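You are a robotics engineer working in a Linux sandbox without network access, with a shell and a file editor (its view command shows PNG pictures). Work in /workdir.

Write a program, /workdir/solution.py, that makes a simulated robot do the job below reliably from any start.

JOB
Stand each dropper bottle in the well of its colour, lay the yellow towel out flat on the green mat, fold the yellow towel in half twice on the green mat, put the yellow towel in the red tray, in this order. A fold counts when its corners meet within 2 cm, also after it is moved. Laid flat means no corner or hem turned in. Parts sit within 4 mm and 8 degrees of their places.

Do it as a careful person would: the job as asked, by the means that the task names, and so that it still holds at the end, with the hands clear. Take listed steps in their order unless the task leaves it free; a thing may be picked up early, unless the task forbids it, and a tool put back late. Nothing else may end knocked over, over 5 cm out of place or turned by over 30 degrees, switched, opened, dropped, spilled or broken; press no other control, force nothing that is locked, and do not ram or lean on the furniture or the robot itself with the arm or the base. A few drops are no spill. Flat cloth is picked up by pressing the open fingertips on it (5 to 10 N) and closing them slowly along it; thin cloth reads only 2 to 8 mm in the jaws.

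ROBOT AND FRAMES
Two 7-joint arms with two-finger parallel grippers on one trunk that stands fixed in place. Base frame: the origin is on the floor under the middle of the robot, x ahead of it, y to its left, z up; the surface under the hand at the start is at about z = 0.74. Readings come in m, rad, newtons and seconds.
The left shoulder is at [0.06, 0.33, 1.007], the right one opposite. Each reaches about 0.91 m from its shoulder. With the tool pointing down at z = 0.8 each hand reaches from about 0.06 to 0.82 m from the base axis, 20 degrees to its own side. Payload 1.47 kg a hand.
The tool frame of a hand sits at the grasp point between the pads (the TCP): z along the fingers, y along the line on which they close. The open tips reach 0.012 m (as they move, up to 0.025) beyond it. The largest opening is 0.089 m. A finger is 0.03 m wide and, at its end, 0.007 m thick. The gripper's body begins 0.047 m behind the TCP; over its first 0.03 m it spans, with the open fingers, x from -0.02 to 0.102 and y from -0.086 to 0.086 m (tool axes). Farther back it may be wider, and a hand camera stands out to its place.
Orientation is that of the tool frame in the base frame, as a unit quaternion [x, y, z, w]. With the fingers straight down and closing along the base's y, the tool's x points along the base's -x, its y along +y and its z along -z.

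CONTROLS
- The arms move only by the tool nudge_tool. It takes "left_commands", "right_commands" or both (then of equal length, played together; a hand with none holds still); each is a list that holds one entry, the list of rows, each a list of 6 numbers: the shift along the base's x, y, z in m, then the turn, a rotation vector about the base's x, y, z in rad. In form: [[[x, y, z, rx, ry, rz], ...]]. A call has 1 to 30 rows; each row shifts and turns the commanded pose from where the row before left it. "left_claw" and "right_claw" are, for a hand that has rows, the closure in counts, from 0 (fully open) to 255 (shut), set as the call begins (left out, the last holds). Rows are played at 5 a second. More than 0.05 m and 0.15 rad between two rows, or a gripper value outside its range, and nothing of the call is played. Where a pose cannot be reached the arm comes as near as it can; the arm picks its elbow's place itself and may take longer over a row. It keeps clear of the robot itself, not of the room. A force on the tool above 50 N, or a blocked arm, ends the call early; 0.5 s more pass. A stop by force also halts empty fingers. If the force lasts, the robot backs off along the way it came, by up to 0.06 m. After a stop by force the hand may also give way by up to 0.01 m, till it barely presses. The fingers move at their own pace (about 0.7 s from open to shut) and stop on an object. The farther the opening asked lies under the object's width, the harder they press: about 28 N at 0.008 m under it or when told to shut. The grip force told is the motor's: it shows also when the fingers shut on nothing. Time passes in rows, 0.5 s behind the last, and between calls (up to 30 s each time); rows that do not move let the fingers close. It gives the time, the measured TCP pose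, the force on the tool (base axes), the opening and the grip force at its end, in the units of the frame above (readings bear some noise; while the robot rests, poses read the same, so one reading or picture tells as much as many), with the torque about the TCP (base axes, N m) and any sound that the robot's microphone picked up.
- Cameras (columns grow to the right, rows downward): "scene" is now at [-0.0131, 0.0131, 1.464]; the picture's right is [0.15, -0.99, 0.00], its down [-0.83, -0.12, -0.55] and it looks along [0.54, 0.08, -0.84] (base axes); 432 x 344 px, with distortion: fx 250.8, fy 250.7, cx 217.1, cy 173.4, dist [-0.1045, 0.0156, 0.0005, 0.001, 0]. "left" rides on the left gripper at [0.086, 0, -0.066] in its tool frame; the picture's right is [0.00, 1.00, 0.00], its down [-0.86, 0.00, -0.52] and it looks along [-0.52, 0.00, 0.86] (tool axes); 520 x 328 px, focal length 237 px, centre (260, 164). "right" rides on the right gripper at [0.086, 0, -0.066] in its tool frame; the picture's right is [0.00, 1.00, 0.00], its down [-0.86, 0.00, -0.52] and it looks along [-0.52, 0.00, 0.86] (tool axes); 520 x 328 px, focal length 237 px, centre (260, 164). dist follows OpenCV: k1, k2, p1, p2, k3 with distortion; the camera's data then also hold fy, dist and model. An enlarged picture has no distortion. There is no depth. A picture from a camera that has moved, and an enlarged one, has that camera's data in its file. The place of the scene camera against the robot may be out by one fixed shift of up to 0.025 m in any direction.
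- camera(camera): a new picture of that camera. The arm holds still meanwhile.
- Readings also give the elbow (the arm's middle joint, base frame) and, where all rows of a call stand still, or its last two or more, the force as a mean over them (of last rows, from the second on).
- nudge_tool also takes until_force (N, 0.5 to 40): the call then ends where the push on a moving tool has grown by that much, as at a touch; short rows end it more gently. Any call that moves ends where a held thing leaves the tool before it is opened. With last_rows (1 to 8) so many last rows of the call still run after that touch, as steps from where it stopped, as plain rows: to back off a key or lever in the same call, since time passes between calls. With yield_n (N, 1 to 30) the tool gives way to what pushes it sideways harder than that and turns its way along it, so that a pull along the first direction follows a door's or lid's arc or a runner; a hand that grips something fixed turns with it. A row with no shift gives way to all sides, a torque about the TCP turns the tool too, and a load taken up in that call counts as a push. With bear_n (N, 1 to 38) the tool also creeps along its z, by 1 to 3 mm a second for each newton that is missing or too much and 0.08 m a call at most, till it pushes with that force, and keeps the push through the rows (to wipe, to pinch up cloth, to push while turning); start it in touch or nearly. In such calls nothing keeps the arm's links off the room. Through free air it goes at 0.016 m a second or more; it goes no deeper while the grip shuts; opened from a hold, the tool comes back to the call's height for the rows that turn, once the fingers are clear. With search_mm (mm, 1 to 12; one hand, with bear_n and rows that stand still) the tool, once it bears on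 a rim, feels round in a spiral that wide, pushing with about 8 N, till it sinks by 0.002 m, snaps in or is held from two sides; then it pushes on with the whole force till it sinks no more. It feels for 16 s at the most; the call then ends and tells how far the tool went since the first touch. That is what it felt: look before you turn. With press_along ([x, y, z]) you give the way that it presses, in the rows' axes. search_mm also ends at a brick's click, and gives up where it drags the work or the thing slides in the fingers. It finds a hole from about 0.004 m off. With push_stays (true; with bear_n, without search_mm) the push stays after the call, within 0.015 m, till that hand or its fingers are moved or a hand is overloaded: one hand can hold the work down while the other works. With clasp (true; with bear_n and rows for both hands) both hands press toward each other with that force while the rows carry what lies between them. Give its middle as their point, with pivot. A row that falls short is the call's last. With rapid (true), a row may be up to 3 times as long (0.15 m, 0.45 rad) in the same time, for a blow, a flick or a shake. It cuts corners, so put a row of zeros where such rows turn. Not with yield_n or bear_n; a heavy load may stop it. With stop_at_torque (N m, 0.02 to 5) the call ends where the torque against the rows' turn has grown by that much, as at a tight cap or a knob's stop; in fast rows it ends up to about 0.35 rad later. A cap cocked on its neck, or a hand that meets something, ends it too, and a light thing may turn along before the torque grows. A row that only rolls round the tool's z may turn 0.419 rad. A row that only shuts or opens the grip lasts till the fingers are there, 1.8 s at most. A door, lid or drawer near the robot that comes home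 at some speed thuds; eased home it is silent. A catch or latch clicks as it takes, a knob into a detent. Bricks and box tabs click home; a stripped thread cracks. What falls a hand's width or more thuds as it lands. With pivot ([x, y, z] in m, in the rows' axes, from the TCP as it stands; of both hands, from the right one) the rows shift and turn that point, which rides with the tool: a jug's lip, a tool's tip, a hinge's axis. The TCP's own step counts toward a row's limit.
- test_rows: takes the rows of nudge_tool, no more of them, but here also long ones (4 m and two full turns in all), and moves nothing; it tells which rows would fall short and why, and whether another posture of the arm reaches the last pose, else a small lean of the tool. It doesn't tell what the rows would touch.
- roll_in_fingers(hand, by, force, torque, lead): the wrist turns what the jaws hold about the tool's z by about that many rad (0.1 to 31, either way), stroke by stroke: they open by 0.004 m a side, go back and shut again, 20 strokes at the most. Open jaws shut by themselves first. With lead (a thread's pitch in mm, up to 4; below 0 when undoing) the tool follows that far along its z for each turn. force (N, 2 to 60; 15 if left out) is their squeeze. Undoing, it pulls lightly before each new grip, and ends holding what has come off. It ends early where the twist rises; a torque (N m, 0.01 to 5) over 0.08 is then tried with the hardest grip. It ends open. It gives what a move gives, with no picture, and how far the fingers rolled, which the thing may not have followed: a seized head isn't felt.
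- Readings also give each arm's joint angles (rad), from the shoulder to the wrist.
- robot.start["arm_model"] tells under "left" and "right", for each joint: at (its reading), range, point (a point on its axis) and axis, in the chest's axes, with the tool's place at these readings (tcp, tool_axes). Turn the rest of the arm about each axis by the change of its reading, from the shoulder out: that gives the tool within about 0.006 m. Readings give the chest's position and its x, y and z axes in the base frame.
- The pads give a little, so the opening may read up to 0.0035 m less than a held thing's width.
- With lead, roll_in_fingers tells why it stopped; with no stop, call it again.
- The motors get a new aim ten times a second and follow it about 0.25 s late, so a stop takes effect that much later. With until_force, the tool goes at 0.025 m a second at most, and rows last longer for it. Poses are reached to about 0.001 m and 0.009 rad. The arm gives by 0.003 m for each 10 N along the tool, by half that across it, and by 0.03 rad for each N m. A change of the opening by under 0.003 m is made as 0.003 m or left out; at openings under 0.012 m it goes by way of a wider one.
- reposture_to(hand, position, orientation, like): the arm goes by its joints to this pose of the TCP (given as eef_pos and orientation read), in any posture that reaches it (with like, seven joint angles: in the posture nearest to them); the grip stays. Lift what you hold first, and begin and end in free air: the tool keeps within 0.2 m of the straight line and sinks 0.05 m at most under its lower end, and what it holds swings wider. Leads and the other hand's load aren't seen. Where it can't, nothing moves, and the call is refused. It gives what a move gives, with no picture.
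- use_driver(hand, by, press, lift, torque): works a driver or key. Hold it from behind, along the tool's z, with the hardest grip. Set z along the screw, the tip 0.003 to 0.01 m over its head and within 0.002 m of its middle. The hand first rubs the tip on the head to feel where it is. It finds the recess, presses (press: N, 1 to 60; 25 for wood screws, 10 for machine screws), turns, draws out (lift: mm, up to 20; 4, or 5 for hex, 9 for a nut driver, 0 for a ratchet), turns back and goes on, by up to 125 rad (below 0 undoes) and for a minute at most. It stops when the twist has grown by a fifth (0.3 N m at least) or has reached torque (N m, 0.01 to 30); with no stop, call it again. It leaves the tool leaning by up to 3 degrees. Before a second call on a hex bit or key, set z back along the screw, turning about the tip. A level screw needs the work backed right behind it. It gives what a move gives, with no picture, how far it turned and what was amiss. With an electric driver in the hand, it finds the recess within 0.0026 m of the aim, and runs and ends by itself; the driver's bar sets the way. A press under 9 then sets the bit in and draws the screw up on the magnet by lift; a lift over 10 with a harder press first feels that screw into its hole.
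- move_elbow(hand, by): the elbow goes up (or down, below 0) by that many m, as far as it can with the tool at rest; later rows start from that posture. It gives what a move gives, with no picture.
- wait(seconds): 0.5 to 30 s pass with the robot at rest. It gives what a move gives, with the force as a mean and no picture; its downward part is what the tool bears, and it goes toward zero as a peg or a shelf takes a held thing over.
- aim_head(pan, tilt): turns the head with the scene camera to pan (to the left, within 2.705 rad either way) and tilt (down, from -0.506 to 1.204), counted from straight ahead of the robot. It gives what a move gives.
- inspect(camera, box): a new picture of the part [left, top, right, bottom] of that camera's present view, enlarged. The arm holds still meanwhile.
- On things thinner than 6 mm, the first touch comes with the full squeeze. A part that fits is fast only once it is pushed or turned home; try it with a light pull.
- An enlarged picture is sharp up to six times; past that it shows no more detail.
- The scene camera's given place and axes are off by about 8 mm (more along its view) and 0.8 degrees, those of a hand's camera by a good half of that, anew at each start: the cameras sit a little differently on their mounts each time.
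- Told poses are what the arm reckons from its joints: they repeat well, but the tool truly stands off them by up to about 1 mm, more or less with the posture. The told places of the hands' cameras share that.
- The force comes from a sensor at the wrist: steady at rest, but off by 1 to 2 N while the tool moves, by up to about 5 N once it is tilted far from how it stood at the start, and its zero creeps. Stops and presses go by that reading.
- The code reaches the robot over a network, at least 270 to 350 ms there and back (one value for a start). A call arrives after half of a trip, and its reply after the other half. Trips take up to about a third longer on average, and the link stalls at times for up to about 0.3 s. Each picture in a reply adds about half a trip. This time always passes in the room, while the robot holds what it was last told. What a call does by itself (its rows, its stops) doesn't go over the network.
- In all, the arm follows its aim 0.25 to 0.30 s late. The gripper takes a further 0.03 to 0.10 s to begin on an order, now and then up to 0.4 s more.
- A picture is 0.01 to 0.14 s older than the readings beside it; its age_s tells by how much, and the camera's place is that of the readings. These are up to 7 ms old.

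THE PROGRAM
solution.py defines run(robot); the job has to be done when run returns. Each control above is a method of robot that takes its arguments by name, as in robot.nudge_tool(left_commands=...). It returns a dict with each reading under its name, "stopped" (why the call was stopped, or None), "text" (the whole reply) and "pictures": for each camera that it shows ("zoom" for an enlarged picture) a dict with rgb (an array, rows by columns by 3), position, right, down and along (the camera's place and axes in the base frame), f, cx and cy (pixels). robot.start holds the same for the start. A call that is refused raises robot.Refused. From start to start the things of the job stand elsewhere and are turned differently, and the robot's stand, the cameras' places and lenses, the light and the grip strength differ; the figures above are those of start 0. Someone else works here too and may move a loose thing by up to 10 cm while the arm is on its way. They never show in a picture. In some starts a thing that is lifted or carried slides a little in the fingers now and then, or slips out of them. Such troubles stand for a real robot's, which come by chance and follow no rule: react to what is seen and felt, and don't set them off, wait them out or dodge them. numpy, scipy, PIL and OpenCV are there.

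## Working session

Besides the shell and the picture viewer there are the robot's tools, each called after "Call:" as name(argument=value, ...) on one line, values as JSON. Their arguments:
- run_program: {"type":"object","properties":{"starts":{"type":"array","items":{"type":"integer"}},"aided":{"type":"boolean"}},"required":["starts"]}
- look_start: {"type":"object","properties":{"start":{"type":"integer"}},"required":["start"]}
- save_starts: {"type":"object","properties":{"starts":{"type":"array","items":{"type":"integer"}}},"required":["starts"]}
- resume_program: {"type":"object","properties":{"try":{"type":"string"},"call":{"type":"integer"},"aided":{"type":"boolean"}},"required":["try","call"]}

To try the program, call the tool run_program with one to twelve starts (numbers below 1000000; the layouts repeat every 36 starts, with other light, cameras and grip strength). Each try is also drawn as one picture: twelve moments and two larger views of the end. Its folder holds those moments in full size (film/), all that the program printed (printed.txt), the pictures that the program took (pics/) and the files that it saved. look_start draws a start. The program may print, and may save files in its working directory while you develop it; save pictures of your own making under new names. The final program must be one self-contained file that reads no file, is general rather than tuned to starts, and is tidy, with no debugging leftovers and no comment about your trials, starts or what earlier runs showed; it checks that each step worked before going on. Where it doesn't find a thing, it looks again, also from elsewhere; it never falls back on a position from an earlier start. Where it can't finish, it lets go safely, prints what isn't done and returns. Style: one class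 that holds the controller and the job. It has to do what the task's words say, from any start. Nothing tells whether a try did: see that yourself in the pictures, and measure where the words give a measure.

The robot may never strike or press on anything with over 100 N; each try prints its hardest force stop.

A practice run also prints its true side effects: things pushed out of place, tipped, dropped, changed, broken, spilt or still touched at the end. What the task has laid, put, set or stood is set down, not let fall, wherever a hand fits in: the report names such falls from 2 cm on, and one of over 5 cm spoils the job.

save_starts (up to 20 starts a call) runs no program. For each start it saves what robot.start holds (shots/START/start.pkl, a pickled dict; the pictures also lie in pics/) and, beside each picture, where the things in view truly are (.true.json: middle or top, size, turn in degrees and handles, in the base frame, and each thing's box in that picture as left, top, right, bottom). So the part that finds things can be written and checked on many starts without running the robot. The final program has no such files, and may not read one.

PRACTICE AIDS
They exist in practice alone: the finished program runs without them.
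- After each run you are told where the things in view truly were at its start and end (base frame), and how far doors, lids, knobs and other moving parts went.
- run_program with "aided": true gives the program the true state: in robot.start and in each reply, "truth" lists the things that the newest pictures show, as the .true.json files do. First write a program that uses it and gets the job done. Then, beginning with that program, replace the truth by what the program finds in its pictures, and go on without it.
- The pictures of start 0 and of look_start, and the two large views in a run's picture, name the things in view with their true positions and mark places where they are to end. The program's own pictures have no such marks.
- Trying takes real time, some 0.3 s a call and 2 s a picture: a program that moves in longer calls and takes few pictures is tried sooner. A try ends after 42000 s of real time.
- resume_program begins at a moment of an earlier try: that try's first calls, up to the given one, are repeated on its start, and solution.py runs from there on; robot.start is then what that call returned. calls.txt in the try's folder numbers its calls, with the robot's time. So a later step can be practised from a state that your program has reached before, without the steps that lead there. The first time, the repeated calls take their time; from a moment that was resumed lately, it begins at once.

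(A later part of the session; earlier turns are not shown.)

```bash
cd /workdir; cat src/head.py src/tail.py; cat src/survey.py; cat dev/dbg.py
```

```text
"""Racks the dropper bottles, then spreads the towel, folds it twice and puts it in the tray."""
import time
from itertools import combinations, product

import cv2
import numpy as np
from scipy import ndimage
from scipy.optimize import least_squares, minimize
from scipy.spatial.distance import cdist
from scipy.spatial.transform import Rotation

STEPS = ('standing the bottles in their wells', 'laying the towel flat', 'the first fold', 'the second fold',
         'putting the towel in the tray')
TIME_LIMIT = 38000                           # s after which no further go at the towel is begun
HANDS = ('left', 'right')
SIDE = {'left': 1.0, 'right': -1.0}
UP = np.array([0.0, 0.0, 1.0])
DOWN = [0.0, 0.0, -1.0]
RED, GREEN, BLUE = range(3)
POSE_SCALE = np.array([1, 1, 1, 0.3, 0.3, 0.3])  # weighs turns against shifts
JAW_SPAN = 0.089
UPRIGHT_REACH = 0.715                        # from the shoulder, of a tool that points straight down at the table
CAMERA_AT = np.array([0.086, 0.0, -0.066])  # in the tool frame
SIGHT = 0.32                                # tool tilt at which its camera has a clear view straight down
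# Balls that enclose a hand: x, y, z in the tool frame, and radius.
HAND_BALLS = np.array([
    [0, 0, -0.02, 0.022], [0, 0.035, -0.06, 0.022], [0, -0.035, -0.06, 0.022],
    [0, 0.025, -0.1, 0.036], [0, -0.025, -0.1, 0.036], [0, 0, -0.15, 0.045],
    [-0.05, 0, -0.11, 0.028], [0.086, 0, -0.068, 0.022], [0.06, 0, -0.1, 0.015]])
# The middles of the wells' rings, from the middle of the stand's foot, lowest row first.
WELLS = np.array([(x, y, z) for x, z, count in ((-0.046, 0.0238, 3), (0.0, 0.0397, 4), (0.046, 0.0556, 4))
                  for y in 0.042 * (np.arange(count) - (count - 1) / 2)])
RING_RADIUS = 0.0189
WELL_DEPTH = 0.016
STAND_HALF = np.array([0.069, 0.085])
STAND_HEIGHT = 0.12                          # with its bottles
STAND_BALLS = np.array([(x + along, y, height, 0.008) for x, z in np.unique(WELLS[:, ::2], axis=0)
                        for along in np.linspace(-0.015, 0.015, 4) for y in np.linspace(-0.077, 0.077, 18)
                        for height in np.arange(z - 0.008, 0, -0.011)])
# Offsets at which a bottle feels for its well, one after the other.
PROBES = np.array([(0, 0)] + [(radius * np.cos(angle), radius * np.sin(angle)) for radius in (0.0022, 0.004)
                              for angle in np.radians([0, 180, 60, -60, 120, -120])])
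# Spots on a bottle: height, radius, and angle round its axis from the seen side.
# Those of its outline, and of its skin clear of the label, come as foot, both flanks and top.
BOTTLE_OUTLINE = np.array([
    [(0.0, 0.0125, angle) for angle in np.linspace(-1.1, 1.1, 6)],
    *([(height, 0.0125, side) for height in (0.002, 0.007, 0.012, 0.038, 0.042, 0.046)] for side in (-1.57, 1.57)),
    [(height, radius, side * angle) for side in (-1, 1)
     for height, radius, angle in ((0.046, 0.0125, 2.0), (0.063, 0.0086, 1.7), (0.064, 0.0086, 2.3))]])
BOTTLE_SKIN = np.array([
    [(0.008, 0.0125, angle) for angle in np.linspace(-0.7, 0.7, 4)],
    *([(0.041, 0.0125, 0.7 * side), (0.041, 0.0125, 0.2 * side), (0.048, 0.0105, 0.9 * side),
       (0.058, 0.0086, 0.45 * side)] for side in (-1, 1)),
    [(0.057, 0.0086, 0), (0.063, 0.008, 0), (0.065, 0.005, -1.3), (0.065, 0.005, 1.3)]])
BOTTLE_FLANKS = np.array([(height, 0.0125, side) for height in np.linspace(0.012, 0.046, 8) for side in (-1.57, 1.57)])
BOTTLE_TOP = np.array([(height, radius, angle) for height, radius, count in ((0.064, 0.0086, 24), (0.077, 0.003, 10))
                       for angle in np.arange(count) * 2 * np.pi / count])
BOTTLE_PROFILE = np.array([*BOTTLE_OUTLINE[:3].reshape(-1, 3), *(
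    (height, radius, side) for side in (-1.57, 1.57) for height, radius
    in ((0.05, 0.01), (0.054, 0.0086), (0.058, 0.0086), (0.062, 0.0086), (0.069, 0.0035), (0.072, 0.0032), (0.075, 0.003)))])
BOTTLE_BALLS = ((0.01, 0.013), (0.024, 0.013), (0.038, 0.013), (0.057, 0.009), (0.072, 0.004))  # height, radius
BOTTLE_HEIGHT = 0.077
BOTTLE_RADIUS = 0.0125
CAP_FOOT = 0.054                             # height on a bottle at which the finger tips grip its cap
CAP_OPENING = 0.032
TOWEL_SIDE = 0.3
CORNER_ANGLES = np.radians([135, 45, -45, -135])  # near left, far left, far right, near right
PINCH = 0.05                                 # opening for a pinch of cloth
PINCH_INSET = 0.039                          # of a pinch's middle from the hem
CREASE_PINCH = 0.043
SPINE_PINCH = 0.028
SPINE_SPOTS = ((0.6, 0.0), (0.7, 0.003), (0.5, 0.001), (0.8, 0.005))  # share of its length, and inset, go by go
NESTED = (0.0032, 0.007)                     # what the jaws read on a ridge whose layers lie snug
ALL_LAYERS = 0.0027                          # they read more than this if they hold the spine's inner layer too
TRAY_SIDE = 0.216
TRAY_HEIGHT = 0.028


class Job:
    """The controller of the two arms, and the job done with it."""

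    def __init__(self, robot):
        self.robot = robot
        self.deadline = time.monotonic() + TIME_LIMIT
        self.state = robot.start
        self.model = {hand: self.read_model(hand) for hand in HANDS}
        self.mount = {hand: np.eye(4) for hand in HANDS}
        self.lens = {hand: self.read_lens(hand) for hand in HANDS}
        self.table_z = 0.74
        self.mat_z = 0.742
        self.wall_y = self.model['left']['point'][0, 1] + 0.16  # taken as near until it is seen
        self.front_x = 0.0
        self.boxes = {}                                          # to keep clear of: centre, yaw, half sides, height
        self.clutter = 0.12                                      # height of what else may stand on the table
        self.wood = None
        self.mat = self.mat_size = self.mat_yaw = None
        self.stand = self.stand_yaw = self.well_colours = None
        self.feet = {}                                           # of the standing bottles, by their wells
        self.fallen = {}                                         # foot and axis of the lying ones
        self.refuted = []                                        # places that proved empty
        self.bias = np.zeros(2)                                  # where wells are felt to be, from where they are seen
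        self.racked = set()
        self.held = None                                         # the held bottle's foot, in the tool frame
        self.tray = self.tray_yaw = None
        self.used = []                                           # places at which the towel has just been held
        self.trailing = 0                                        # the way along x in which it has just been laid
        self.touches = 0                                         # how often it has been touched up since
        self.widest = 0.0                                        # the most area that spreading has brought
        self.stale = 0                                           # spreads since
        self.evened = False                                      # whether its quarters have been evened out
        self.swatches = []                                       # its pattern at each corner
        self.done = 0                                            # steps of the job
        self.goes = 0                                            # at the step at hand

    # ---------------------------------------------------------------- the job

    def next_go(self, towel):
        """Counts a step that the towel shows done, and gives the action that suits it; None once all are done.

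        A towel that suits none of a step's actions, or has had enough goes at it, is spread anew.
        """
        goals = {1: self.lies_flat, 2: self.is_halved, 3: self.is_folded, 4: self.is_stowed}
        actions = {2: [(self.lies_flat, self.fold_once)],
                   3: [(self.is_halved, self.fold_again), (self.is_quartered, self.even_out)],
                   4: [(self.awaits_tray, self.stow)]}
        if goals[self.done](towel):
            self.done, self.goes = self.done + 1, 0
        if self.done == len(STEPS):
            return None
        for suits, action in actions.get(self.done, []):
            if self.goes < 6 and suits(towel):
                self.goes += 1
                return action
        if self.done > 1:
            self.done, self.used, self.widest = 1, [], 0.0
        return self.flatten

    def treat_towel(self):
        """Works on the towel, looking at it after each go."""
        self.boxes['stand'] = (self.stand, self.stand_yaw, STAND_HALF, STAND_HEIGHT)
        self.clutter = 0.03
        self.park('left')
        self.find_tray()
        towel = self.find_towel(self.mat + [-0.08, -0.27])
        while towel:
            action = self.next_go(towel)
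            if not action or time.monotonic() > self.deadline:
                return
            self.park('right')
            towel = self.find_towel(action(towel))

    def work(self):
        """Does the job's steps in their order, and reports those that are not done."""
        try:
            if (self.survey() or self.survey()) and self.rack_bottles():
                self.done = 1
                self.treat_towel()
        except Exception as error:
            print('Stopped by', repr(error))
            if self.holds_bottle():
                self.set_bottle_down(len(WELLS) - 1)
            self.give_up(HANDS)
        for hand in HANDS:
            self.park(hand)
        for step in STEPS[self.done:]:
            print('Not done:', step)


def run(robot):
    Job(robot).work()

    # ----------------------------------------------------------------- survey

    @staticmethod
    def ratio(colours, a, b):
        """How much one colour channel outweighs another, from -1 to 1."""
        return (colours[..., a] - colours[..., b]) / (colours[..., a] + colours[..., b] + 6)

    @staticmethod
    def largest(mask):
        """The largest patch of a mask, its holes filled."""
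        labels, count = ndimage.label(mask)
        if not count:
            return mask
        return ndimage.binary_fill_holes(labels == 1 + np.argmax(np.bincount(labels.ravel())[1:]))

    @staticmethod
    def rectangle(points):
        """Centre, sides and yaw (within 45 degrees) of the least rectangle around points."""
        centre, sides, angle = cv2.minAreaRect(np.float32(points[:, :2] * 1000))
        quarters = round(angle / 90)
        sides = sides[::-1] if quarters % 2 else sides
        return np.array(centre) / 1000, np.array(sides) / 1000, np.radians(angle - 90 * quarters)

    def spot_mat(self, picture):
        """Finds the mat roughly."""
        points = self.grid([0.6, 0.1], [0.55, 0.7], 0.004, self.mat_z)
        colours = self.sample(picture, points)
        green = (self.ratio(colours, GREEN, RED) > 0.12) & (self.ratio(colours, GREEN, BLUE) > -0.02)
        green = self.largest(ndimage.binary_opening(ndimage.binary_closing(green), iterations=3))
        if green.sum() * 0.004 ** 2 < 0.04:
            return False
        self.mat, self.mat_size, self.mat_yaw = self.rectangle(points[green])
        return True

    def mat_edges(self, picture, reach):
        """Pixels on the mat's four edges, and for each the number of its edge."""
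        found, sides = [], []
        across = np.arange(-reach - 0.006, reach + 0.006, 0.0005)
        for side in range(4):
            out = self.towards(self.mat_yaw + side * np.pi / 2)
            along = np.linspace(-0.47, 0.47, 30)[:, None] * self.mat_size[1 - side % 2] * [-out[1], out[0]]
            places = (self.mat + along)[:, None] + (self.mat_size[side % 2] / 2 + across)[:, None] * out
            points = np.concatenate([places, np.full(places.shape[:2] + (1,), self.mat_z)], -1)
            for line, colours in zip(points, self.sample(picture, points)):
                green = np.nan_to_num(self.ratio(colours, GREEN, RED))
                k = 12 + np.argmax(np.convolve(green, np.repeat([-1, 1], 12), 'valid')[:-1])
                inner, outer = colours[k - 12:k - 6].mean(0), colours[k + 6:k + 12].mean(0)
                if (self.ratio(inner, GREEN, RED) > 0.1 and outer[RED] > 1.5 * inner[RED]
                        and -0.25 < self.ratio(outer, GREEN, RED) < -0.02):
                    share = (outer[RED] - colours[k - 6:k + 6, RED]) / (outer[RED] - inner[RED])
                    offset = np.clip(share, 0, 1).sum() - 6.5
                    found.append(self.project(picture, line[k] + offset * (line[1] - line[0])))
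                    sides.append(side)
        return np.reshape(found, (-1, 2)), np.array(sides, int)

    def calibrate(self, pictures):
        """Fits the mat and how the hand cameras truly sit to the mat's edges in all pictures."""
        def adopt(values):
            self.mat, self.mat_size, self.mat_yaw, self.mat_z = values[:2], values[2:4], values[4], values[5]
            for hand, error in zip(HANDS, values[6:].reshape(2, 6)):
                self.mount[hand] = self.moved(np.eye(4), error[:3], error[3:])

        def misfit(values):
            adopt(values)
            errors = [values[6:] / np.tile(np.repeat([0.005, 0.008], 3), 2), (values[:6] - guess) / 0.05]
            for picture, (pixels, sides) in zip(pictures, edges):
                points = self.cast(picture, pixels, self.mat_z)
                out = self.towards(self.mat_yaw + sides * np.pi / 2).T
                errors.append((((points[:, :2] - self.mat) * out).sum(1) - self.mat_size[sides % 2] / 2) / 0.002)
            return np.concatenate(errors)

        guess = np.r_[self.mat, self.mat_size, self.mat_yaw, self.mat_z]
        values = np.r_[guess, np.zeros(12)]
        for reach in (0.06, 0.02, 0.004):
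            edges = [self.mat_edges(picture, reach) for picture in pictures]
            fit = least_squares(misfit, values, loss='soft_l1', f_scale=0.5, x_scale=0.01)
            values = fit.x
            adopt(values)
        self.table_z = self.mat_z - 0.002
        return np.median(np.abs(fit.fun[18:])) * 0.002 if len(fit.fun) > 60 else np.inf

    def table_edge(self, pictures, way):
        """How far from the mat's middle the table ends in a direction; None if no end shows."""
        runs = np.arange(self.mat_size.max() / 2 + 0.004, 0.62, 0.002)
        places = self.mat + runs[:, None, None] * way + np.linspace(-0.15, 0.15, 31)[:, None] * [-way[1], way[0]]
        points = np.concatenate([places, np.full(places.shape[:2] + (1,), self.table_z)], -1)
        wood = np.hstack([np.where(self.in_sight(picture, points), self.ratio(self.sample(picture, points), RED, BLUE), np.nan)
                          for picture in pictures])
        wood = np.ma.median(np.ma.masked_invalid(wood), 1).filled(np.nan)
        drop = np.nan_to_num(np.convolve(wood, np.repeat([-1, 1], 6) / 6, 'valid'))
        return runs[drop.argmax() + 6] if drop.max() > 0.08 else None

    def survey(self):
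        """Finds the mat, the wall and the table's front, and calibrates both hand cameras on the way."""
        self.unfold_arms()
        for pan, tilt in ((None, None), (0.1, 0.95), (-0.4, 0.9), (0.5, 0.9)):
            if pan is not None:
                self.call('aim_head', pan=pan, tilt=tilt)
            if self.spot_mat(self.shoot('scene')):
                break
        else:
            return False
        pictures = []
        for hand in ('right', 'left'):
            for (x, y), distance, yaws, tilts in (
                    ((0, 0.12), 0.42, (0,), (SIGHT, 0.55, 0.8)),
                    ((0.08, -0.1), 0.33, (-1.4, -1.0, -0.6), (SIGHT, 0.6)),
                    ((0.08, 0.0), 0.3, (0,), (0.9, 0.7, 0.5)),
                    ((-0.08, 0.0), 0.3, (1.4, 1.0, 0.6), (SIGHT, 0.6)),
                    ((0.1, 0.18), 0.28, (0, -0.3), (SIGHT, 0.55, 0.8))):
                target = [*(self.mat + [x, y * SIDE[hand]]), self.mat_z]
                if self.look_at(hand, target, distance, np.multiply(yaws, SIDE[hand]), tilts):
                    pictures.append(self.shoot(hand))
            if hand == 'right':
                self.park(hand)
        if self.calibrate(pictures) > 0.0015:
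            return False
        left, front = (self.table_edge(pictures, np.array(way)) for way in ((0, 1), (-1, 0)))
        if left:
            self.wall_y = self.mat[1] + left + 0.017
        self.front_x = self.mat[0] - (front or self.mat_size[0] / 2)
        return True
import time, pickle, traceback
def which(robot): return min(STARTS,key=lambda k:np.abs(np.array(STARTS[k])-robot.start['left_eef_pos'][:2]).sum())
NAMES='white black brown pink purple blue teal green yellow orange red'.split()
class Halt(BaseException): pass
def r3(x): return np.round(x,3).tolist()
def mm(x): return np.round(np.multiply(x,1000),1).tolist()
class Dbg(Job):
    LIMIT=9000
    def __init__(s, robot):
        s.T={}; s.n=0; s.t0=time.time(); s.npic=0
        for k,v in MODEL.items(): robot.start.setdefault(k,v)
        s.note(robot.start); s.k=which(robot)
        Job.__init__(s,robot)
    def note(s,o):
        for t in o.get('truth',[]) or []: s.T.setdefault(t['name'],{}).update(t)
    def log(s,m):
        with open('log.txt','a') as f: f.write(str(m)+'\n')
    def late(s):
        if time.time()-s.t0>s.LIMIT: raise Halt
    def call(s,control,**kw):
        s.n+=1
        try: o=Job.call(s,control,**kw)
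        except s.robot.Refused as e: s.log(f'   ({s.n} {control}) REFUSED {str(e)[:200]}'); raise
        s.note(o)
        if control in ('nudge_tool','reposture_to','move_elbow'):
            with open('joints.txt','a') as f: f.write(repr((s.n,control,{k:v for k,v in o.items() if k.startswith(('left_','right_','time'))},{k:(v if 'commands' not in k else (len(v[0]),r3(np.sum(v[0],0)))) for k,v in kw.items()}))+'\n')
        extra=[l[:130] for l in o['text'].split('\n') if not l.startswith(('time:','left_','right_','chest','head pan','left joints','right joints','taken','hardest press','stops so far')) and 'as much as was asked' not in l]
        if extra and control!='inspect': s.log(f"   ({s.n} {control}) "+' / '.join(extra))
        return o
    def say(s,msg,hands=()):
        out=f"[{s.n} t={s.state['time']:.0f} r={time.time()-s.t0:.0f}] {msg}"
        for k in hands: out+=f" | {k[0]} {r3(s.state[k+'_eef_pos'])} F{s.state[k+'_ft_force']} w{s.state[k+'_width']}"
        s.log(out)
    def truth(s):
        t=s.T.get('yellow towel')
        if not t: return ''
        C=np.array(t['own_corners']); D=np.linalg.norm(C[:,None]-C,axis=2)
        return f"open {t['lies_open']} top {t['top_z']} gaps {np.round(np.sort(D[np.triu_indices(4,1)])*1000).astype(int).tolist()}"
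    def keep(s,name,**data):
        s.npic+=1
        for k,v in data.items():
            if isinstance(v,dict) and 'tones' in v: data[k]={a:b for a,b in v.items() if a!='tones' and isinstance(a,str)}
            if isinstance(v,dict) and 'picture' in v: data[k]=dict(v,picture={a:b for a,b in v['picture'].items() if a!='tones'})
        pickle.dump(dict(data,truth={k:dict(v) for k,v in s.T.items()},mount=s.mount,mat=s.mat,n=s.n,state={k:v for k,v in s.state.items() if k not in ('pictures','truth')}),open(f'd{s.npic:03d}_{name}.pkl','wb'))
    def plan(s,choices):
        t=time.process_time(); p=Job.plan(s,choices)
        if p is None: s.log(f'   plan FAILED {[(h,len(c[0])) for h,c in choices.items()]}')
        elif max(o['cost'] for o in p.values())>3: s.log('   plan '+str({h:(int(o['index']),round(float(o['cost']),2),bool(o['by_joints'])) for h,o in p.items()})+f' cpu {time.process_time()-t:.1f}')
        return p
    def adopt(s,geo,mount):
        s.mat,s.mat_size,s.mat_yaw,s.mat_z,s.wall_y=[np.array(g) if isinstance(g,list) else g for g in geo]; s.mount={h:np.array(m) for h,m in mount.items()}; m=s.mat; s.table_z=s.mat_z-0.002
        s.front_x=m[0]-0.228; s.stand=np.array([*(m+[.12,.275]),.74]); s.stand_yaw=0.; s.clutter=0.03
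        s.boxes={'stand':(s.stand,0.,STAND_HALF,STAND_HEIGHT)}
    def survey(s):
        r=Job.survey(s); s.say(f'survey {r} {r3(s.mat)} {s.wall_y-s.mat[1]:.3f} {s.front_x-s.mat[0]:.3f}'); return r
    # bottles
    def enlarge(s,hand,points):
        p=Job.enlarge(s,hand,points)
        if hand=='left': s.keep('zoom',pic=p,stand=s.stand)
        return p
    def tb(s,w): t=s.T.get(NAMES[w]+' dropper bottle',dict(centre=[0,0,0],tilt=-1)); return np.array(t['centre']),t['tilt']
    def aim_at_bottle(s,w):
        f=Job.aim_at_bottle(s,w); s.say(f"aim {NAMES[w]} "+('NONE' if f is None else f"err {mm((f-s.tb(w)[0])[:2])} moved {mm((f-s.feet[w])[:2])}")+f" tilt {np.arccos(-s.pose('left')[2,2]):.2f}"); return f
    def aim_at_well(s,w,reach):
        old=s.stand; f=Job.aim_at_well(s,w,reach)
        if f is None or reach<0.005: s.say(f"  well shift {mm((s.stand-old)[:2])} "+('NONE' if f is None else '')+f" foot-true {mm(s.held_foot()+0.0385*UP-s.tb(w)[0])} tilt {s.tb(w)[1]} w {s.width('left')}")
        return f
    def sink(s,d,v):
        z=s.pose('left')[2,3]; r=Job.sink(s,d,v)
        if r: s.say(f"  touch after {(z-s.pose('left')[2,3])*1000:.1f}/{d*1000:.0f}")
        return r
    def rack_bottle(s,w,plan):
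        r=Job.rack_bottle(s,w,plan)
        if not r: s.say(f'FAILED {NAMES[w]} {s.tb(w)}',['left'])
        s.late(); return r
    def survey_stand(s):
        s.late(); r=Job.survey_stand(s); s.say(f'stand {r} {None if s.stand is None else (r3(s.stand[:2]-s.mat),round(s.stand_yaw,3))}'); return r
    def survey_bottles(s,wells,f):
        Job.survey_bottles(s,wells,f); s.say(f'found {len(s.feet)}+{len(s.fallen)}/{len(wells)} '+str({NAMES[w]:round(1000*float(np.linalg.norm((f-s.tb(w)[0])[:2]))) for w,f in s.feet.items()})+str({NAMES[w]:(r3(f+0.0385*a),s.tb(w)) for w,(f,a) in s.fallen.items()}))
    def aim_at_fallen(s,w):
        r=Job.aim_at_fallen(s,w); s.say(f"aim fallen {NAMES[w]} "+('NONE' if r is None else f"err {mm(r[0]+0.0385*r[1]-s.tb(w)[0])} axis {np.degrees(s.heading(r[1])):.0f}")+f" {s.T.get(NAMES[w]+' dropper bottle')}"); return r
    def right_bottle(s,w):
        r=Job.right_bottle(s,w); s.say(f"righted {NAMES[w]} {r} standing {w in s.feet}"); return r
    def filled_wells(s):
        r=Job.filled_wells(s); s.say(f'filled {sorted(r)} racked {sorted(s.racked)}'); return r
    def rack_bottles(s):
        r=Job.rack_bottles(s); s.say(f'BOTTLES {r} bias {mm(s.bias)}'); return r
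    # towel
    def see_towel(s,c):
        t=Job.see_towel(s,c)
        if t:
            sd,st,bl=s.measure(t); s.say(f"seen area {t['area']:.4f} at {r3(t['middle']-s.mat)} {np.round(sd*1000).astype(int).tolist()} stray {st*1000:.1f} blunt {bl.max():.2f} "+''.join(n for n,f in (('OPEN ',s.is_open),('FLAT ',s.lies_flat)) if f(t))+(f"est {[round(c['gap']*1000) for c in s.loose_corners(t)]} " if s.done>1 else '')+'| '+s.truth())
            s.keep('towel',towel=t,geo=(s.mat,s.mat_size,s.mat_yaw,s.mat_z,s.wall_y),tray=(s.tray,s.tray_yaw))
        else: s.say('seen NONE '+s.truth())
        s.late(); return t
    def find_tray(s):
        r=Job.find_tray(s); s.say(f"tray {r} {None if s.tray is None else r3(s.tray)} {s.T.get('red tray',{}).get('top')}"); return r
    def pinch(s,grips,width=PINCH):
        n=s.n; r=Job.pinch(s,grips,width); s.say(f"  pinch {r} calls {s.n-n} "+str({h[0]:s.width(h) for h in grips})); return r
    def spread_plan(s,towel,pair):
        p,w=Job.spread_plan(s,towel,pair)
        if p: p['left']['pair']=pair
        return p,w
    def spread(s,plan,way):
        a,b=plan['left']['pair']; C=np.array(s.T['yellow towel']['own_corners'])[:,:2] if 'yellow towel' in s.T else np.zeros((4,2)); nm=lambda t:'abcd'[np.linalg.norm(C-t['place'],axis=1).argmin()]+str(round(1000*float(np.linalg.norm(C-t['place'],axis=1).min())))
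        s.say(f"SPREAD {nm(a)} {nm(b)} apart {np.linalg.norm(a['place']-b['place']):.3f} way {way}"); s.keep('marks',marks=[a['place'],b['place']])
        r=Job.spread(s,plan,way)
        if not r: s.say('  spread FAILED',HANDS)
        return r
    def trail(s,g,i):
        r=Job.trail(s,g,i); s.say(f'TRAIL {r}'); return r
    def fetch(s,t): s.say('FETCH'); return Job.fetch(s,t)
    def slide(s,c,sh):
        r=Job.slide(s,c,sh); s.say(f'SLIDE {r} {r3(sh.mean(0))}'); return r
    def give_up(s,hands): s.say('  give up',hands); Job.give_up(s,hands)
    def fold_once(s,t): s.say('FOLD1'); return Job.fold_once(s,t)
    def fold_again(s,t): s.say('FOLD2'); return Job.fold_again(s,t)
    def take_ridge(s,path):
        n=s.n; r=Job.take_ridge(s,path); s.say(f'  ridge {r} calls {s.n-n}',HANDS); return r
    def stow(s,t):
        s.say('STOW'); return Job.stow(s,t)
    def even_out(s,t):
        s.say('EVEN'); return Job.even_out(s,t)
    def release_spine(s):
        s.say(f"  release w {s.width('right')}"); Job.release_spine(s)
    def follow_tray(s):
        r=Job.follow_tray(s); s.say(f'  follow {mm(r)} w {s.width("right")}'); return r
    def red_patch(s,c,h):
        r=Job.red_patch(s,c,h)
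        if h<0.3 and len(r): s.log(f'   red {len(r)} {mm(np.percentile((r[:,:2]-s.tray)@s.towards(s.tray_yaw+np.array([0,np.pi/2])),(0.2,99.8),axis=0))}')
        return r
    def take_spine(s,p,o):
        r=Job.take_spine(s,p,o); s.say(f"  spine {r} lean {np.arcsin(abs(p['right']['path'][1][2,0])):.2f}",['right']); return r
    def push_bottle(s,w,p):
        r=Job.push_bottle(s,w,p); s.say(f'pushed {NAMES[w]} {r}',['left']); return r
    def fallen_plan(s,w):
        r=Job.fallen_plan(s,w); s.say(f"  fallen plan {NAMES[w]} "+('NONE' if not r else f"upright {r[4][2]} opening {r[2]} cost {r[0]['left']['cost']:.1f}")); return r
    def feel_for_bottle(s,w):
        r=Job.feel_for_bottle(s,w); s.say(f'felt {NAMES[w]} {r}'); return r
    def go(s): s.work()
def run(robot):
    b=X(robot)
    try: b.go()
    except Halt: b.say('HALT')
    except Exception: b.log(traceback.format_exc()); print(traceback.format_exc()[-600:])
```

```bash
cd /workdir; cat src/towel.py
```

```text
    # ------------------------------------------------------- seeing the towel

    def on_mat(self, points, margin=0.0):
        return (self.beyond(points, self.mat, self.mat_yaw, self.mat_size / 2) < -margin).all(-1)

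    def cloth_mask(self, picture, points):
        """Which points of a raster show the towel."""
        colours = cv2.GaussianBlur(self.sample(picture, points), (3, 3), 0)
        warmth, redness, yellowness = (self.ratio(colours, *pair) for pair in ((RED, BLUE), (RED, GREEN), (GREEN, BLUE)))
        wood = ~self.on_mat(points, -0.01) & (redness > 0.02) & (redness < 0.2) & (yellowness > 0.05)
        if self.wood is None:
            self.wood = np.percentile(yellowness[wood], 35)
        yellow = (yellowness > self.wood + 0.1) & (np.abs(redness - 0.08) < 0.13)
        yellow |= self.on_mat(points, 0.003) & (warmth > self.wood + 0.05)
        if 'stand' in self.boxes:
            yellow &= (self.beyond(points, *self.boxes['stand'][:3]) > 0).any(-1)
        return self.largest(ndimage.binary_opening(ndimage.binary_closing(yellow, iterations=2), iterations=1))

    def see_towel(self, centre):
        """Looks down on the towel and gives its shape; None if it is not there."""
        self.park('left')
        for _ in range(3):
            if not self.look_at('right', [*centre, self.mat_z], 0.45, (0, 0.3), (0.45, SIGHT, 0.6, 0.8)):
                return None
            picture = self.shoot('right')
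            points = self.grid(centre, [0.3, 0.42], 0.001, self.mat_z + (0.006 if self.done > 2 else 0.002))
            self.wood = None
            mask = self.cloth_mask(picture, points)
            if mask.sum() < 4000:
                return None
            low, high = points[mask].min(0), points[mask].max(0)
            if self.in_sight(picture, points[mask]).all():
                picture = self.enlarge('right', list(product(*zip(low - 0.015, high + 0.015))))
                mask = self.cloth_mask(picture, points)
                break
            centre = (low + high)[:2] / 2
        return self.shape(mask, points[0, 0], picture)

    def find_towel(self, centre):
        """Looks for the towel where it should be, then all over the table."""
        for place in (centre, *(self.mat + np.array([(0, 0), (-0.05, -0.35), (0.25, -0.25), (0.25, 0), (-0.05, 0.2)]))):
            towel = self.see_towel(place)
            if towel:
                return towel
            self.park('right')
        return None

    def shape(self, mask, origin, picture):
        """Mask, outline (anticlockwise, in steps of 1 mm), area and middle of the cloth."""
        contour = max(cv2.findContours(mask.astype(np.uint8), cv2.RETR_EXTERNAL, cv2.CHAIN_APPROX_NONE)[0], key=len)
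        line = ndimage.gaussian_filter1d(contour[:, 0, ::-1].astype(float), 1.5, axis=0, mode='wrap')
        if cv2.contourArea(np.float32(line), True) < 0:
            line = line[::-1]
        run = np.r_[0, np.cumsum(np.linalg.norm(np.diff(line, axis=0), axis=1))]
        line = np.column_stack([np.interp(np.arange(0, run[-1]), run, column) for column in line.T])
        return dict(mask=mask, origin=origin[:2], height=origin[2], outline=origin[:2] + line / 1000, area=mask.sum() / 1e6,
                    middle=origin[:2] + np.argwhere(mask).mean(0) / 1000, picture=picture)

    @staticmethod
    def covers(towel, places):
        cells = np.moveaxis((places - towel['origin']) * 1000, -1, 0)
        return ndimage.map_coordinates(towel['mask'].astype(np.float32), cells, order=1)

    @staticmethod
    def bulge(line):
        """How far a line strays from its chord."""
        chord = line[-1] - line[0]
        return np.abs((line - line[0]) @ [chord[1], -chord[0]]).max() / (np.linalg.norm(chord) + 1e-9)

    def tips(self, towel):
        """The points of the outline that jut out, each rated for being a true corner."""
        line = towel['outline']

        def angles(span):
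            ahead, behind = (np.roll(line, k, 0) - line for k in (-span, span))
            return (self.heading(behind.T) - self.heading(ahead.T)) % (2 * np.pi)

        near, far = angles(8), angles(22)
        blend = near + far
        found = []
        for k in np.flatnonzero((blend == ndimage.minimum_filter1d(blend, 41, mode='wrap')) & (far < 2.5)):
            ahead, behind = (line[(k + sign * np.arange(3, 45)) % len(line)] for sign in (1, -1))
            crooked = self.bulge(ahead) + self.bulge(behind)
            odd = (max(far[k] - 1.65, (1.5 - far[k]) / 3, 0) / 0.35) ** 2 + (max(near[k] - 1.85, 0) / 0.35) ** 2
            inward = self.heading(self.unit(ahead[22] - line[k]) + self.unit(behind[22] - line[k]))
            found.append(dict(index=k, place=line[k], inward=inward, angle=far[k],
                              rating=1 / (1 + odd + (crooked / 0.008) ** 2)))
        return found

    def corner_indices(self, towel):
        """Where a squarish outline has its corners."""
        yaw = self.rectangle(towel['outline'])[2]
        return (towel['outline'] @ self.towards(yaw + CORNER_ANGLES)).argmax(0)

    def corners(self, towel):
        return towel['outline'][self.corner_indices(towel)]

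    def measure(self, towel):
        """The sides (left one first), how far the outline strays from them, and the corners' angles."""
        line, indices = towel['outline'], self.corner_indices(towel)
        corners = line[indices]
        stray = max(abs(cv2.pointPolygonTest(np.float32(corners), point, True)) for point in line[::4].tolist())
        ahead, behind = (self.unit(line[(indices + by) % len(line)] - corners) for by in (15, -15))
        return np.linalg.norm(np.roll(corners, -1, 0) - corners, axis=1), stray, np.arccos((ahead * behind).sum(1))

    def is_open(self, towel):
        """Whether the towel shows its full square, with no corner or hem turned in."""
        sides, stray, angles = self.measure(towel)
        if self.touches > 1 and angles.max() > 2.1:  # a tip that droops looks blunt, however the towel is slid
            return towel['area'] > 0.967 * TOWEL_SIDE ** 2 and sides.min() > 0.28 and stray < 0.0125 and angles.max() < 2.5
        return towel['area'] > 0.955 * TOWEL_SIDE ** 2 and sides.min() > 0.283 and stray < 0.011 and angles.max() <= 2.1

    # ----------------------------------------------------- handling the towel

    def pinch_pose(self, place, yaw, tilt, opening):
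        """The tool pose whose finger tips rest on the mat either side of a place."""
        pose = self.frame([*place, self.mat_z], yaw, tilt)
        return self.moved(pose, pose[:3, :3] @ [0.015 * np.sign(tilt), 0, -self.tip_reach(opening)])

    def pinches(self, towel, tip, best_swing):
        """Tool poses that pinch the cloth close to a tip with both fingers on it, and their costs."""
        offsets, pad = np.linspace(-0.02, 0.02, 21), np.linspace(-0.015, 0.015, 11)
        options = []
        for swing in (-1, 0, 1):
            closing = tip['inward'] + swing * min(tip['angle'], 1.7) / 2
            along, across = self.towards(closing), self.towards(closing + np.pi / 2)
            places = tip['place'] + PINCH_INSET * along + offsets[:, None] * across
            cover = np.min([self.covers(towel, places[:, None] + pad[:, None] * across + side * (PINCH / 2 + 0.004) * along).mean(1)
                            for side in (-1, 1)], 0)
            best = np.argmax(np.minimum(cover, 0.9) - 8 * np.abs(offsets))
            for flip, tilt in product((1, -1), (0, -0.25, 0.25, -0.5, 0.5)):
                options.append((self.pinch_pose(places[best], closing + flip * np.pi / 2, tilt, PINCH),
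                                6 * max(0.7 - cover[best], 0) + (1.5 + 3 * (towel['area'] > 0.06)) * (swing != best_swing) + 1.5 * abs(tilt)))
        return options

    def load(self, hand, free):
        """The upward force on the finger tips, and how far off their middle it acts along the tool's y."""
        pose, force = self.pose(hand), self.force(hand) - free[hand + '_ft_force']
        torque = np.subtract(self.state[hand + '_ft_torque'], free[hand + '_ft_torque'])
        torque -= np.cross(self.tip_reach(self.width(hand)) * pose[:3, 2], force)
        return force[2], torque @ np.cross(pose[:3, 1], UP) / max(force[2], 1.0)

    def bear(self, hands, rows, force, shifts=None, **options):
        """Pushes the hands down with a force for so many rows, which share their shifts."""
        steps = {hand: np.tile(np.r_[shifts[hand] if shifts else (0, 0), 0, 0, 0, 0] / rows, (rows, 1)) for hand in hands}
        return self.play(steps, bear_n=force, press_along=DOWN, **options)

    def press(self, hands, force):
        """Presses the open finger tips down from just above, rolling the hands till both fingers bear."""
        free, rolls = self.state, dict.fromkeys(hands, 0.0)
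        self.bear(hands, 9, force)
        for _ in range(6):
            rows, ready = {hand: np.zeros((3, 6)) for hand in hands}, True
            for hand in hands:
                load, offset = self.load(hand, free)
                if load < 0.6 * force:
                    ready = False
                elif abs(offset) > 0.33 * self.width(hand):
                    grow = 1.6 if rolls[hand] * offset > 0 else 0.5
                    rolls[hand] = np.sign(offset) * min(grow * abs(rolls[hand]) or 0.02, 0.06)
                    rows[hand][0, 3:] = rolls[hand] * np.cross(self.pose(hand)[:3, 1], UP)
                    ready = False
            if ready or not self.play(rows, bear_n=force, press_along=DOWN):
                break

    def pinch(self, grips, width=PINCH):
        """Presses the open finger tips on the cloth and shuts them; True if all hands hold it."""
        for opening in (width, width + 0.014):
            if not self.move({hand: [self.moved(grip, 0.022 * UP)] for hand, grip in grips.items()},
                             speed=0.15, settle=2, opening=opening):
                return False
            self.press(grips, 10)
            for share in (0.5, 0):
                self.bear(grips, 2, 10, opening=share * opening)
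            grips = {hand: grip for hand, grip in grips.items() if self.width(hand) < 0.0015}
            if not grips:
                return True
            self.shift(grips, 0.03 * UP)
        return False

    def holds_cloth(self, hands):
        return all(self.width(hand) > 0.0008 for hand in hands)

    def work_finger(self, outs, openings, force, free=None):
        """Changes the opening under pressure while the finger away from each hand's out stays put.

        Given the readings in free air, it also rolls the hands so that both fingers keep bearing.
        """
        for opening in openings:
            rows = {}
            for hand, out in outs.items():
                pose, width = self.pose(hand), self.width(hand)
                closing = self.unit(pose[:2, 1])
                rows[hand] = np.array([[*(closing * np.sign(closing @ out) * (opening - width) / 2),
                                        self.tip_reach(opening) - self.tip_reach(width), 0, 0, 0]])
                if free and width > 0.02:
                    load, offset = self.load(hand, free)
                    rows[hand][0, 3:] = 0.03 * np.clip(offset / width, -0.5, 0.5) * np.cross(pose[:3, 1], UP)
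            self.play(rows, opening=opening, bear_n=force, press_along=DOWN)

    def let_go(self, outs, free):
        """Presses the pinched cloth down, draws the pinch out flat towards outs and lifts the fingers off."""
        self.bear(outs, 4, 6)
        self.work_finger(outs, np.linspace(0.016, 0.086, 6), 6, free)
        self.bear(outs, 4, 5, {hand: 0.02 * out for hand, out in outs.items()})
        self.leave({hand: [self.moved(self.pose(hand), 0.04 * UP)] for hand in outs})
        self.rise(outs, 0.14)

    def give_up(self, hands):
        """Lowers whatever cloth the hands still hold onto the mat, lets go of it and clears them away."""
        holding = [hand for hand in hands if 0.0008 < self.width(hand) < 0.02]
        lifted = [hand for hand in holding if self.pose(hand)[2, 3] > self.mat_z + 0.07]
        if len(lifted) == 1:
            for hand in set(hands) - set(lifted):
                self.stay([hand], 2, opening=PINCH)
                self.park(hand)
        if lifted:
            heights = {hand: self.pose(hand)[2, 3] - self.mat_z - 0.025 for hand in lifted}
            self.move({hand: [self.held_at(hand, self.pose(hand), self.mat + [0, SIDE[hand] * aside], height)
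                              for aside, height in ((0.1 * len(lifted) - 0.1, heights[hand]), (0.11, 0.015))]
                       for hand in lifted}, speed=0.15)
        self.stay(hands, 2, opening=PINCH)
        self.leave({hand: [self.moved(self.pose(hand), 0.03 * UP)] for hand in hands})
        self.rise(hands)

    def slide_plan(self, places, strokes):
        """Plans to set each hand's shut finger tips on its place and to draw them along its stroke."""
        aims, choices = list(product(np.radians(np.arange(-90, 91, 30)), (0, 0.3, 0.55, 0.8))), {}
        for hand, place, stroke in zip(HANDS, places, strokes):
            poses = [self.pinch_pose(place, yaw, tilt, 0) for yaw, tilt in aims]
            choices[hand] = ([[self.moved(pose, [*(share * stroke), height])
                               for share, height in ((0, 0.07), (0, 0.012), (1, 0), (1, 0.07))] for pose in poses],
                             [0.1 * abs(yaw) + tilt for yaw, tilt in aims])
        return self.plan(choices)

    def slide(self, corners, shifts):
        """Draws the towel along by its two leading corners, which pulls out pleats and unrolls its rear hem."""
        inwards = self.unit(corners.mean(0) - corners)
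        leading = sorted(np.argsort(inwards @ shifts.mean(0))[:2], key=lambda k: -corners[k, 1])
        for pair in (leading, leading[::-1]):
            strokes = shifts[pair] + 0.003 * self.unit(corners[pair] - corners[pair].mean(0))
            plan = self.slide_plan(corners[pair] + 0.04 * inwards[pair], strokes)
            if plan and self.enter(plan, 0) and self.move({hand: plan[hand]['path'][1:2] for hand in HANDS}, 0.15, 1):
                self.bear(HANDS, 7, 6)
                self.bear(HANDS, int(np.linalg.norm(strokes, axis=1).max() / 0.008) + 1, 6, dict(zip(HANDS, strokes)))
                self.leave({hand: [self.moved(self.pose(hand), 0.04 * UP)] for hand in HANDS}, 0.15)
                return True
        return False

    def held_at(self, hand, grip, place, height, turn=0.0):
        """The pose that takes the finger tips of a grip to a place, turned about the upright."""
        pose = self.moved(grip, turn=turn * UP, to=[*place, self.mat_z + height + 0.025])
        for _ in range(2):
            pose = self.in_reach(hand, pose)
            lowest = 0.025 * pose[:3, 2] - [0, 0, 0.015 * abs(pose[2, 0])]
            pose[:3, 3] = np.array([*place, self.mat_z + height]) - lowest
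        return pose

    def trail(self, grips, ideal):
        """Lifts the towel with one of the grips and draws it out across the mat, turned as near ideally as can be."""
        way, lane = np.array([0, -1.0]), self.mat - [0.03, 0]
        paths, costs = [], []
        for (grip, cost), turn in product(grips, {ideal, ideal / 2, 0.0}):
            paths.append([self.moved(grip, 0.09 * UP), grip, self.held_at('right', grip, grip[:2, 3], 0.2),
                          self.held_at('right', grip, lane - 0.13 * way, 0.34, turn / 2),
                          self.held_at('right', grip, lane + 0.06 * way, 0.07, turn),
                          self.held_at('right', grip, lane + 0.13 * way, 0.008, turn)])
            costs.append(cost + 0.5 * abs(turn - ideal))
        plan = self.plan({'right': (paths, costs)})
        if plan is None:
            return False
        path = plan['right']['path']
        if (self.enter(plan, PINCH) and self.pinch({'right': path[1]}) and self.move({'right': path[2:4]}, settle=2)
                and self.holds_cloth(plan)):
            self.move({'right': path[4:]})
        self.give_up(plan)
        return True

    def spread_plan(self, towel, pair):
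        """Plans to lift two tips (left hand's first), stretch them and draw the towel down along x.

        The towel trails towards way, which is 1 for away from the robot, and is laid short of the mat's
        middle. The hands land going backwards, so that the hem below them points outwards.
        """
        span = pair[0]['place'] - pair[1]['place']
        way = np.sign((towel['middle'] - pair[0]['place']) @ [span[1], -span[0]])
        narrow, wide = np.clip(np.linalg.norm(span) / 2 - 0.015, 0.075, 0.17), TOWEL_SIDE / 2 - 0.013
        shoulder = self.model['right']['point'][0]
        farthest = shoulder[0] + np.sqrt(UPRIGHT_REACH ** 2 - (self.mat[1] - wide - shoulder[1]) ** 2) - 0.087
        centre = max(self.mat[0] - 0.05, 0.39) if way > 0 else np.clip(self.mat[0] + 0.05, 0.5, farthest)
        start = min(0.23, 0.86 - centre) if way > 0 else 0.23
        choices = {}
        for hand, tip in zip(HANDS, pair):
            side = SIDE[hand]
            turn = self.wrapped(self.heading([way, -side]) - tip['inward'])
            grips, costs = zip(*self.pinches(towel, tip, way * side))
            choices[hand] = ([[self.moved(grip, 0.07 * UP), grip, self.held_at(hand, grip, grip[:2, 3], 0.1)] + [
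                self.held_at(hand, grip, [centre + along * way, self.mat[1] + side * aside], height, turn)
                for along, aside, height in ((0.08, narrow, 0.29), (start, wide, 0.28), (start - 0.05, wide, 0.23),
                                             (0.03, wide, 0.09), (-0.066, wide, 0.027), (-0.03, wide, 0.014),
                                             (-0.026, wide, 0.004), (-0.087, wide, 0.004), (-0.087, wide, 0.11))]
                              for grip in grips], costs)
        return self.plan(choices), way

    def spread(self, plan, way):
        """Carries out a spread_plan; False if the cloth got away."""
        paths = {hand: plan[hand]['path'] for hand in HANDS}
        if (self.enter(plan, PINCH) and self.pinch({hand: paths[hand][1] for hand in HANDS})
                and self.move({hand: paths[hand][2:3] for hand in HANDS}, speed=0.15) and self.holds_cloth(HANDS)
                and self.move({hand: paths[hand][3:4] for hand in HANDS}, speed=0.2, settle=2)):
            self.move({hand: [self.moved(self.pose(hand), [0, self.mat[1] + limit - self.pose(hand)[1, 3], 0])]
                       for hand, limit in zip(HANDS, (0.18, -0.18))}, speed=0.025, until_force=2.5)
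            tips = {hand: (self.pose(hand) @ [0, 0, 0.02, 1])[1] for hand in HANDS}
            apart, wide = min(tips['left'] - tips['right'] - 0.005, TOWEL_SIDE), TOWEL_SIDE / 2 - 0.013
            paths = {hand: [self.moved(pose, [0, SIDE[hand] * (apart / 2 - wide), 0]) for pose in paths[hand]] for hand in HANDS}
            if (self.holds_cloth(HANDS) and self.move({hand: paths[hand][4:6] for hand in HANDS}, speed=0.2)
                    and self.move({hand: paths[hand][6:8] for hand in HANDS}, speed=0.15)):
                free = self.state
                self.move({hand: paths[hand][8:10] for hand in HANDS}, speed=0.05)
                if apart > 0.2:
                    self.let_go({hand: np.array([-way, 0.2 * SIDE[hand]]) for hand in HANDS}, free)
                else:
                    self.give_up(HANDS)
                return True
        self.give_up(HANDS)
        return False

    def pairs(self, towel):
        """Pairs of tips, the likeliest to be neighbouring corners first.

        Those just used come late, and so do those across the mat once spreading has stopped gaining.
        """
        line, rated = towel['outline'], []
        for a, b in combinations(self.tips(towel), 2):
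            apart = np.linalg.norm(a['place'] - b['place'])
            arcs = (line[a['index']:b['index'] + 1], np.r_[line[b['index']:], line[:a['index'] + 1]])
            crooked = min(self.bulge(arc) for arc in arcs)
            score = (0.15 + a['rating']) * (0.15 + b['rating']) * (0.5 + 0.5 / (1 + (crooked / 0.03) ** 2))
            score *= np.interp(apart, [0.07, 0.09, 0.27, 0.31, 0.33], [0, 0.5, 1, 1, 0.25 if towel['area'] > 0.035 else 1])
            for places in self.used:
                again = sum(np.linalg.norm(places - tip['place'], axis=1).min() < 0.06 for tip in (a, b))
                score *= (1, 0.6 if towel['area'] < 0.06 else 0.3, 0.1)[again]
            if self.stale > 1:
                score *= 0.3 + abs(a['place'][0] - b['place'][0]) / apart
            if score > 0:
                rated.append((score, a, b))
        return sorted(rated, key=lambda entry: -entry[0])

    def fetch(self, towel):
        """Takes the towel to the mat by a place well away from its outline and from the tray's rim."""
        places = towel['origin'] + np.argwhere(towel['mask']) / 1000
        room = ndimage.distance_transform_edt(towel['mask'])[towel['mask']] / 1000
        if self.tray is not None:
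            room = np.minimum(room, np.abs(self.beyond(places, *self.boxes['tray'][:3]).max(-1)) - 0.025)
            self.mind_tray(-0.012)
        self.trail([(self.pinch_pose(places[room.argmax()], yaw, tilt, PINCH), tilt)
                    for yaw, tilt in product((0, -0.5, 0.5), (0, 0.3, 0.55, 0.8))], 0.0)
        self.mind_tray()

    def open_out(self, towel):
        """Spreads the towel by two of its tips, or else draws it out by one."""
        if self.in_tray(towel['middle']):
            return self.fetch(towel)
        gained = towel['area'] > self.widest + 0.003
        self.widest, self.stale = (towel['area'], 0) if gained else (self.widest, self.stale + 1)
        for _, a, b in self.pairs(towel)[:5 if self.stale < 4 else 0]:
            plans = [(plan, way) for plan, way in (self.spread_plan(towel, pair) for pair in ((a, b), (b, a))) if plan]
            if plans:
                plan, way = min(plans, key=lambda entry: sum(option['cost'] for option in entry[0].values()))
                if self.spread(plan, way):
                    self.trailing = way
                    self.used = [np.array([self.pose(hand)[:2, 3] + [-0.05 * way, 0.013 * SIDE[hand]] for hand in HANDS])]
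                else:
                    self.used.append(np.array([a['place'], b['place']]))
                return
        self.used, self.widest = [], 0.0
        if not any(self.trail(self.pinches(towel, tip, 0), self.wrapped(np.pi / 2 - tip['inward']))
                   for tip in sorted(self.tips(towel), key=lambda tip: -tip['rating'])):
            self.fetch(towel)

    def touch_up(self, towel):
        """Slides a towel that is all but flat away from its worst corner, and an open one onto the mat's middle."""
        corners, run = self.corners(towel), 0.0
        if not self.is_open(towel):
            middle = self.rectangle(towel['outline'])[0]
            way = np.sign(middle[0] - corners[cdist([middle], corners).argmin(), 0])
            offset = middle[0] - self.mat[0]
            run = np.clip(offset + 0.05 * (way if way * offset < 0.03 else -way), -0.06, 0.06)
        self.touches += 1
        square = 0.7 * TOWEL_SIDE * self.towards(self.mat_yaw + CORNER_ANGLES).T
        return self.slide(corners, self.mat + [run, 0] + square - corners)

    def draw_on(self, towel, way):
        """Slides a towel that is mostly open along x, short of the table's front; False if there is no room."""
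        corners = self.corners(towel)
        run = max(0.06 * way, min(self.front_x - 0.013 - corners[:, 0].min(), 0))
        slid = towel['area'] > 0.068 and abs(run) > 0.025 and self.slide(corners, np.tile([run, 0], (4, 1)))
        self.used = [places + [run * slid, 0] for places in self.used]
        return slid

    def flatten(self, towel):
        """One go at getting the towel flat and onto the middle of the mat."""
        way, self.trailing = self.trailing, 0
        beyond_reach = towel['outline'][:, 0].max() > UPRIGHT_REACH + 0.07
        if not (way and not self.is_open(towel) and self.draw_on(towel, way)
                or towel['area'] > 0.082 and self.touches < (5 if self.is_open(towel) else 2) and self.touch_up(towel)
                or beyond_reach and self.draw_on(towel, -1)):
            self.touches = 0
            self.open_out(towel)
        return self.mat - [0.02, 0.01]

    def lies_flat(self, towel):
        return self.is_open(towel) and self.on_mat(towel['outline'], 0.004).all()
```

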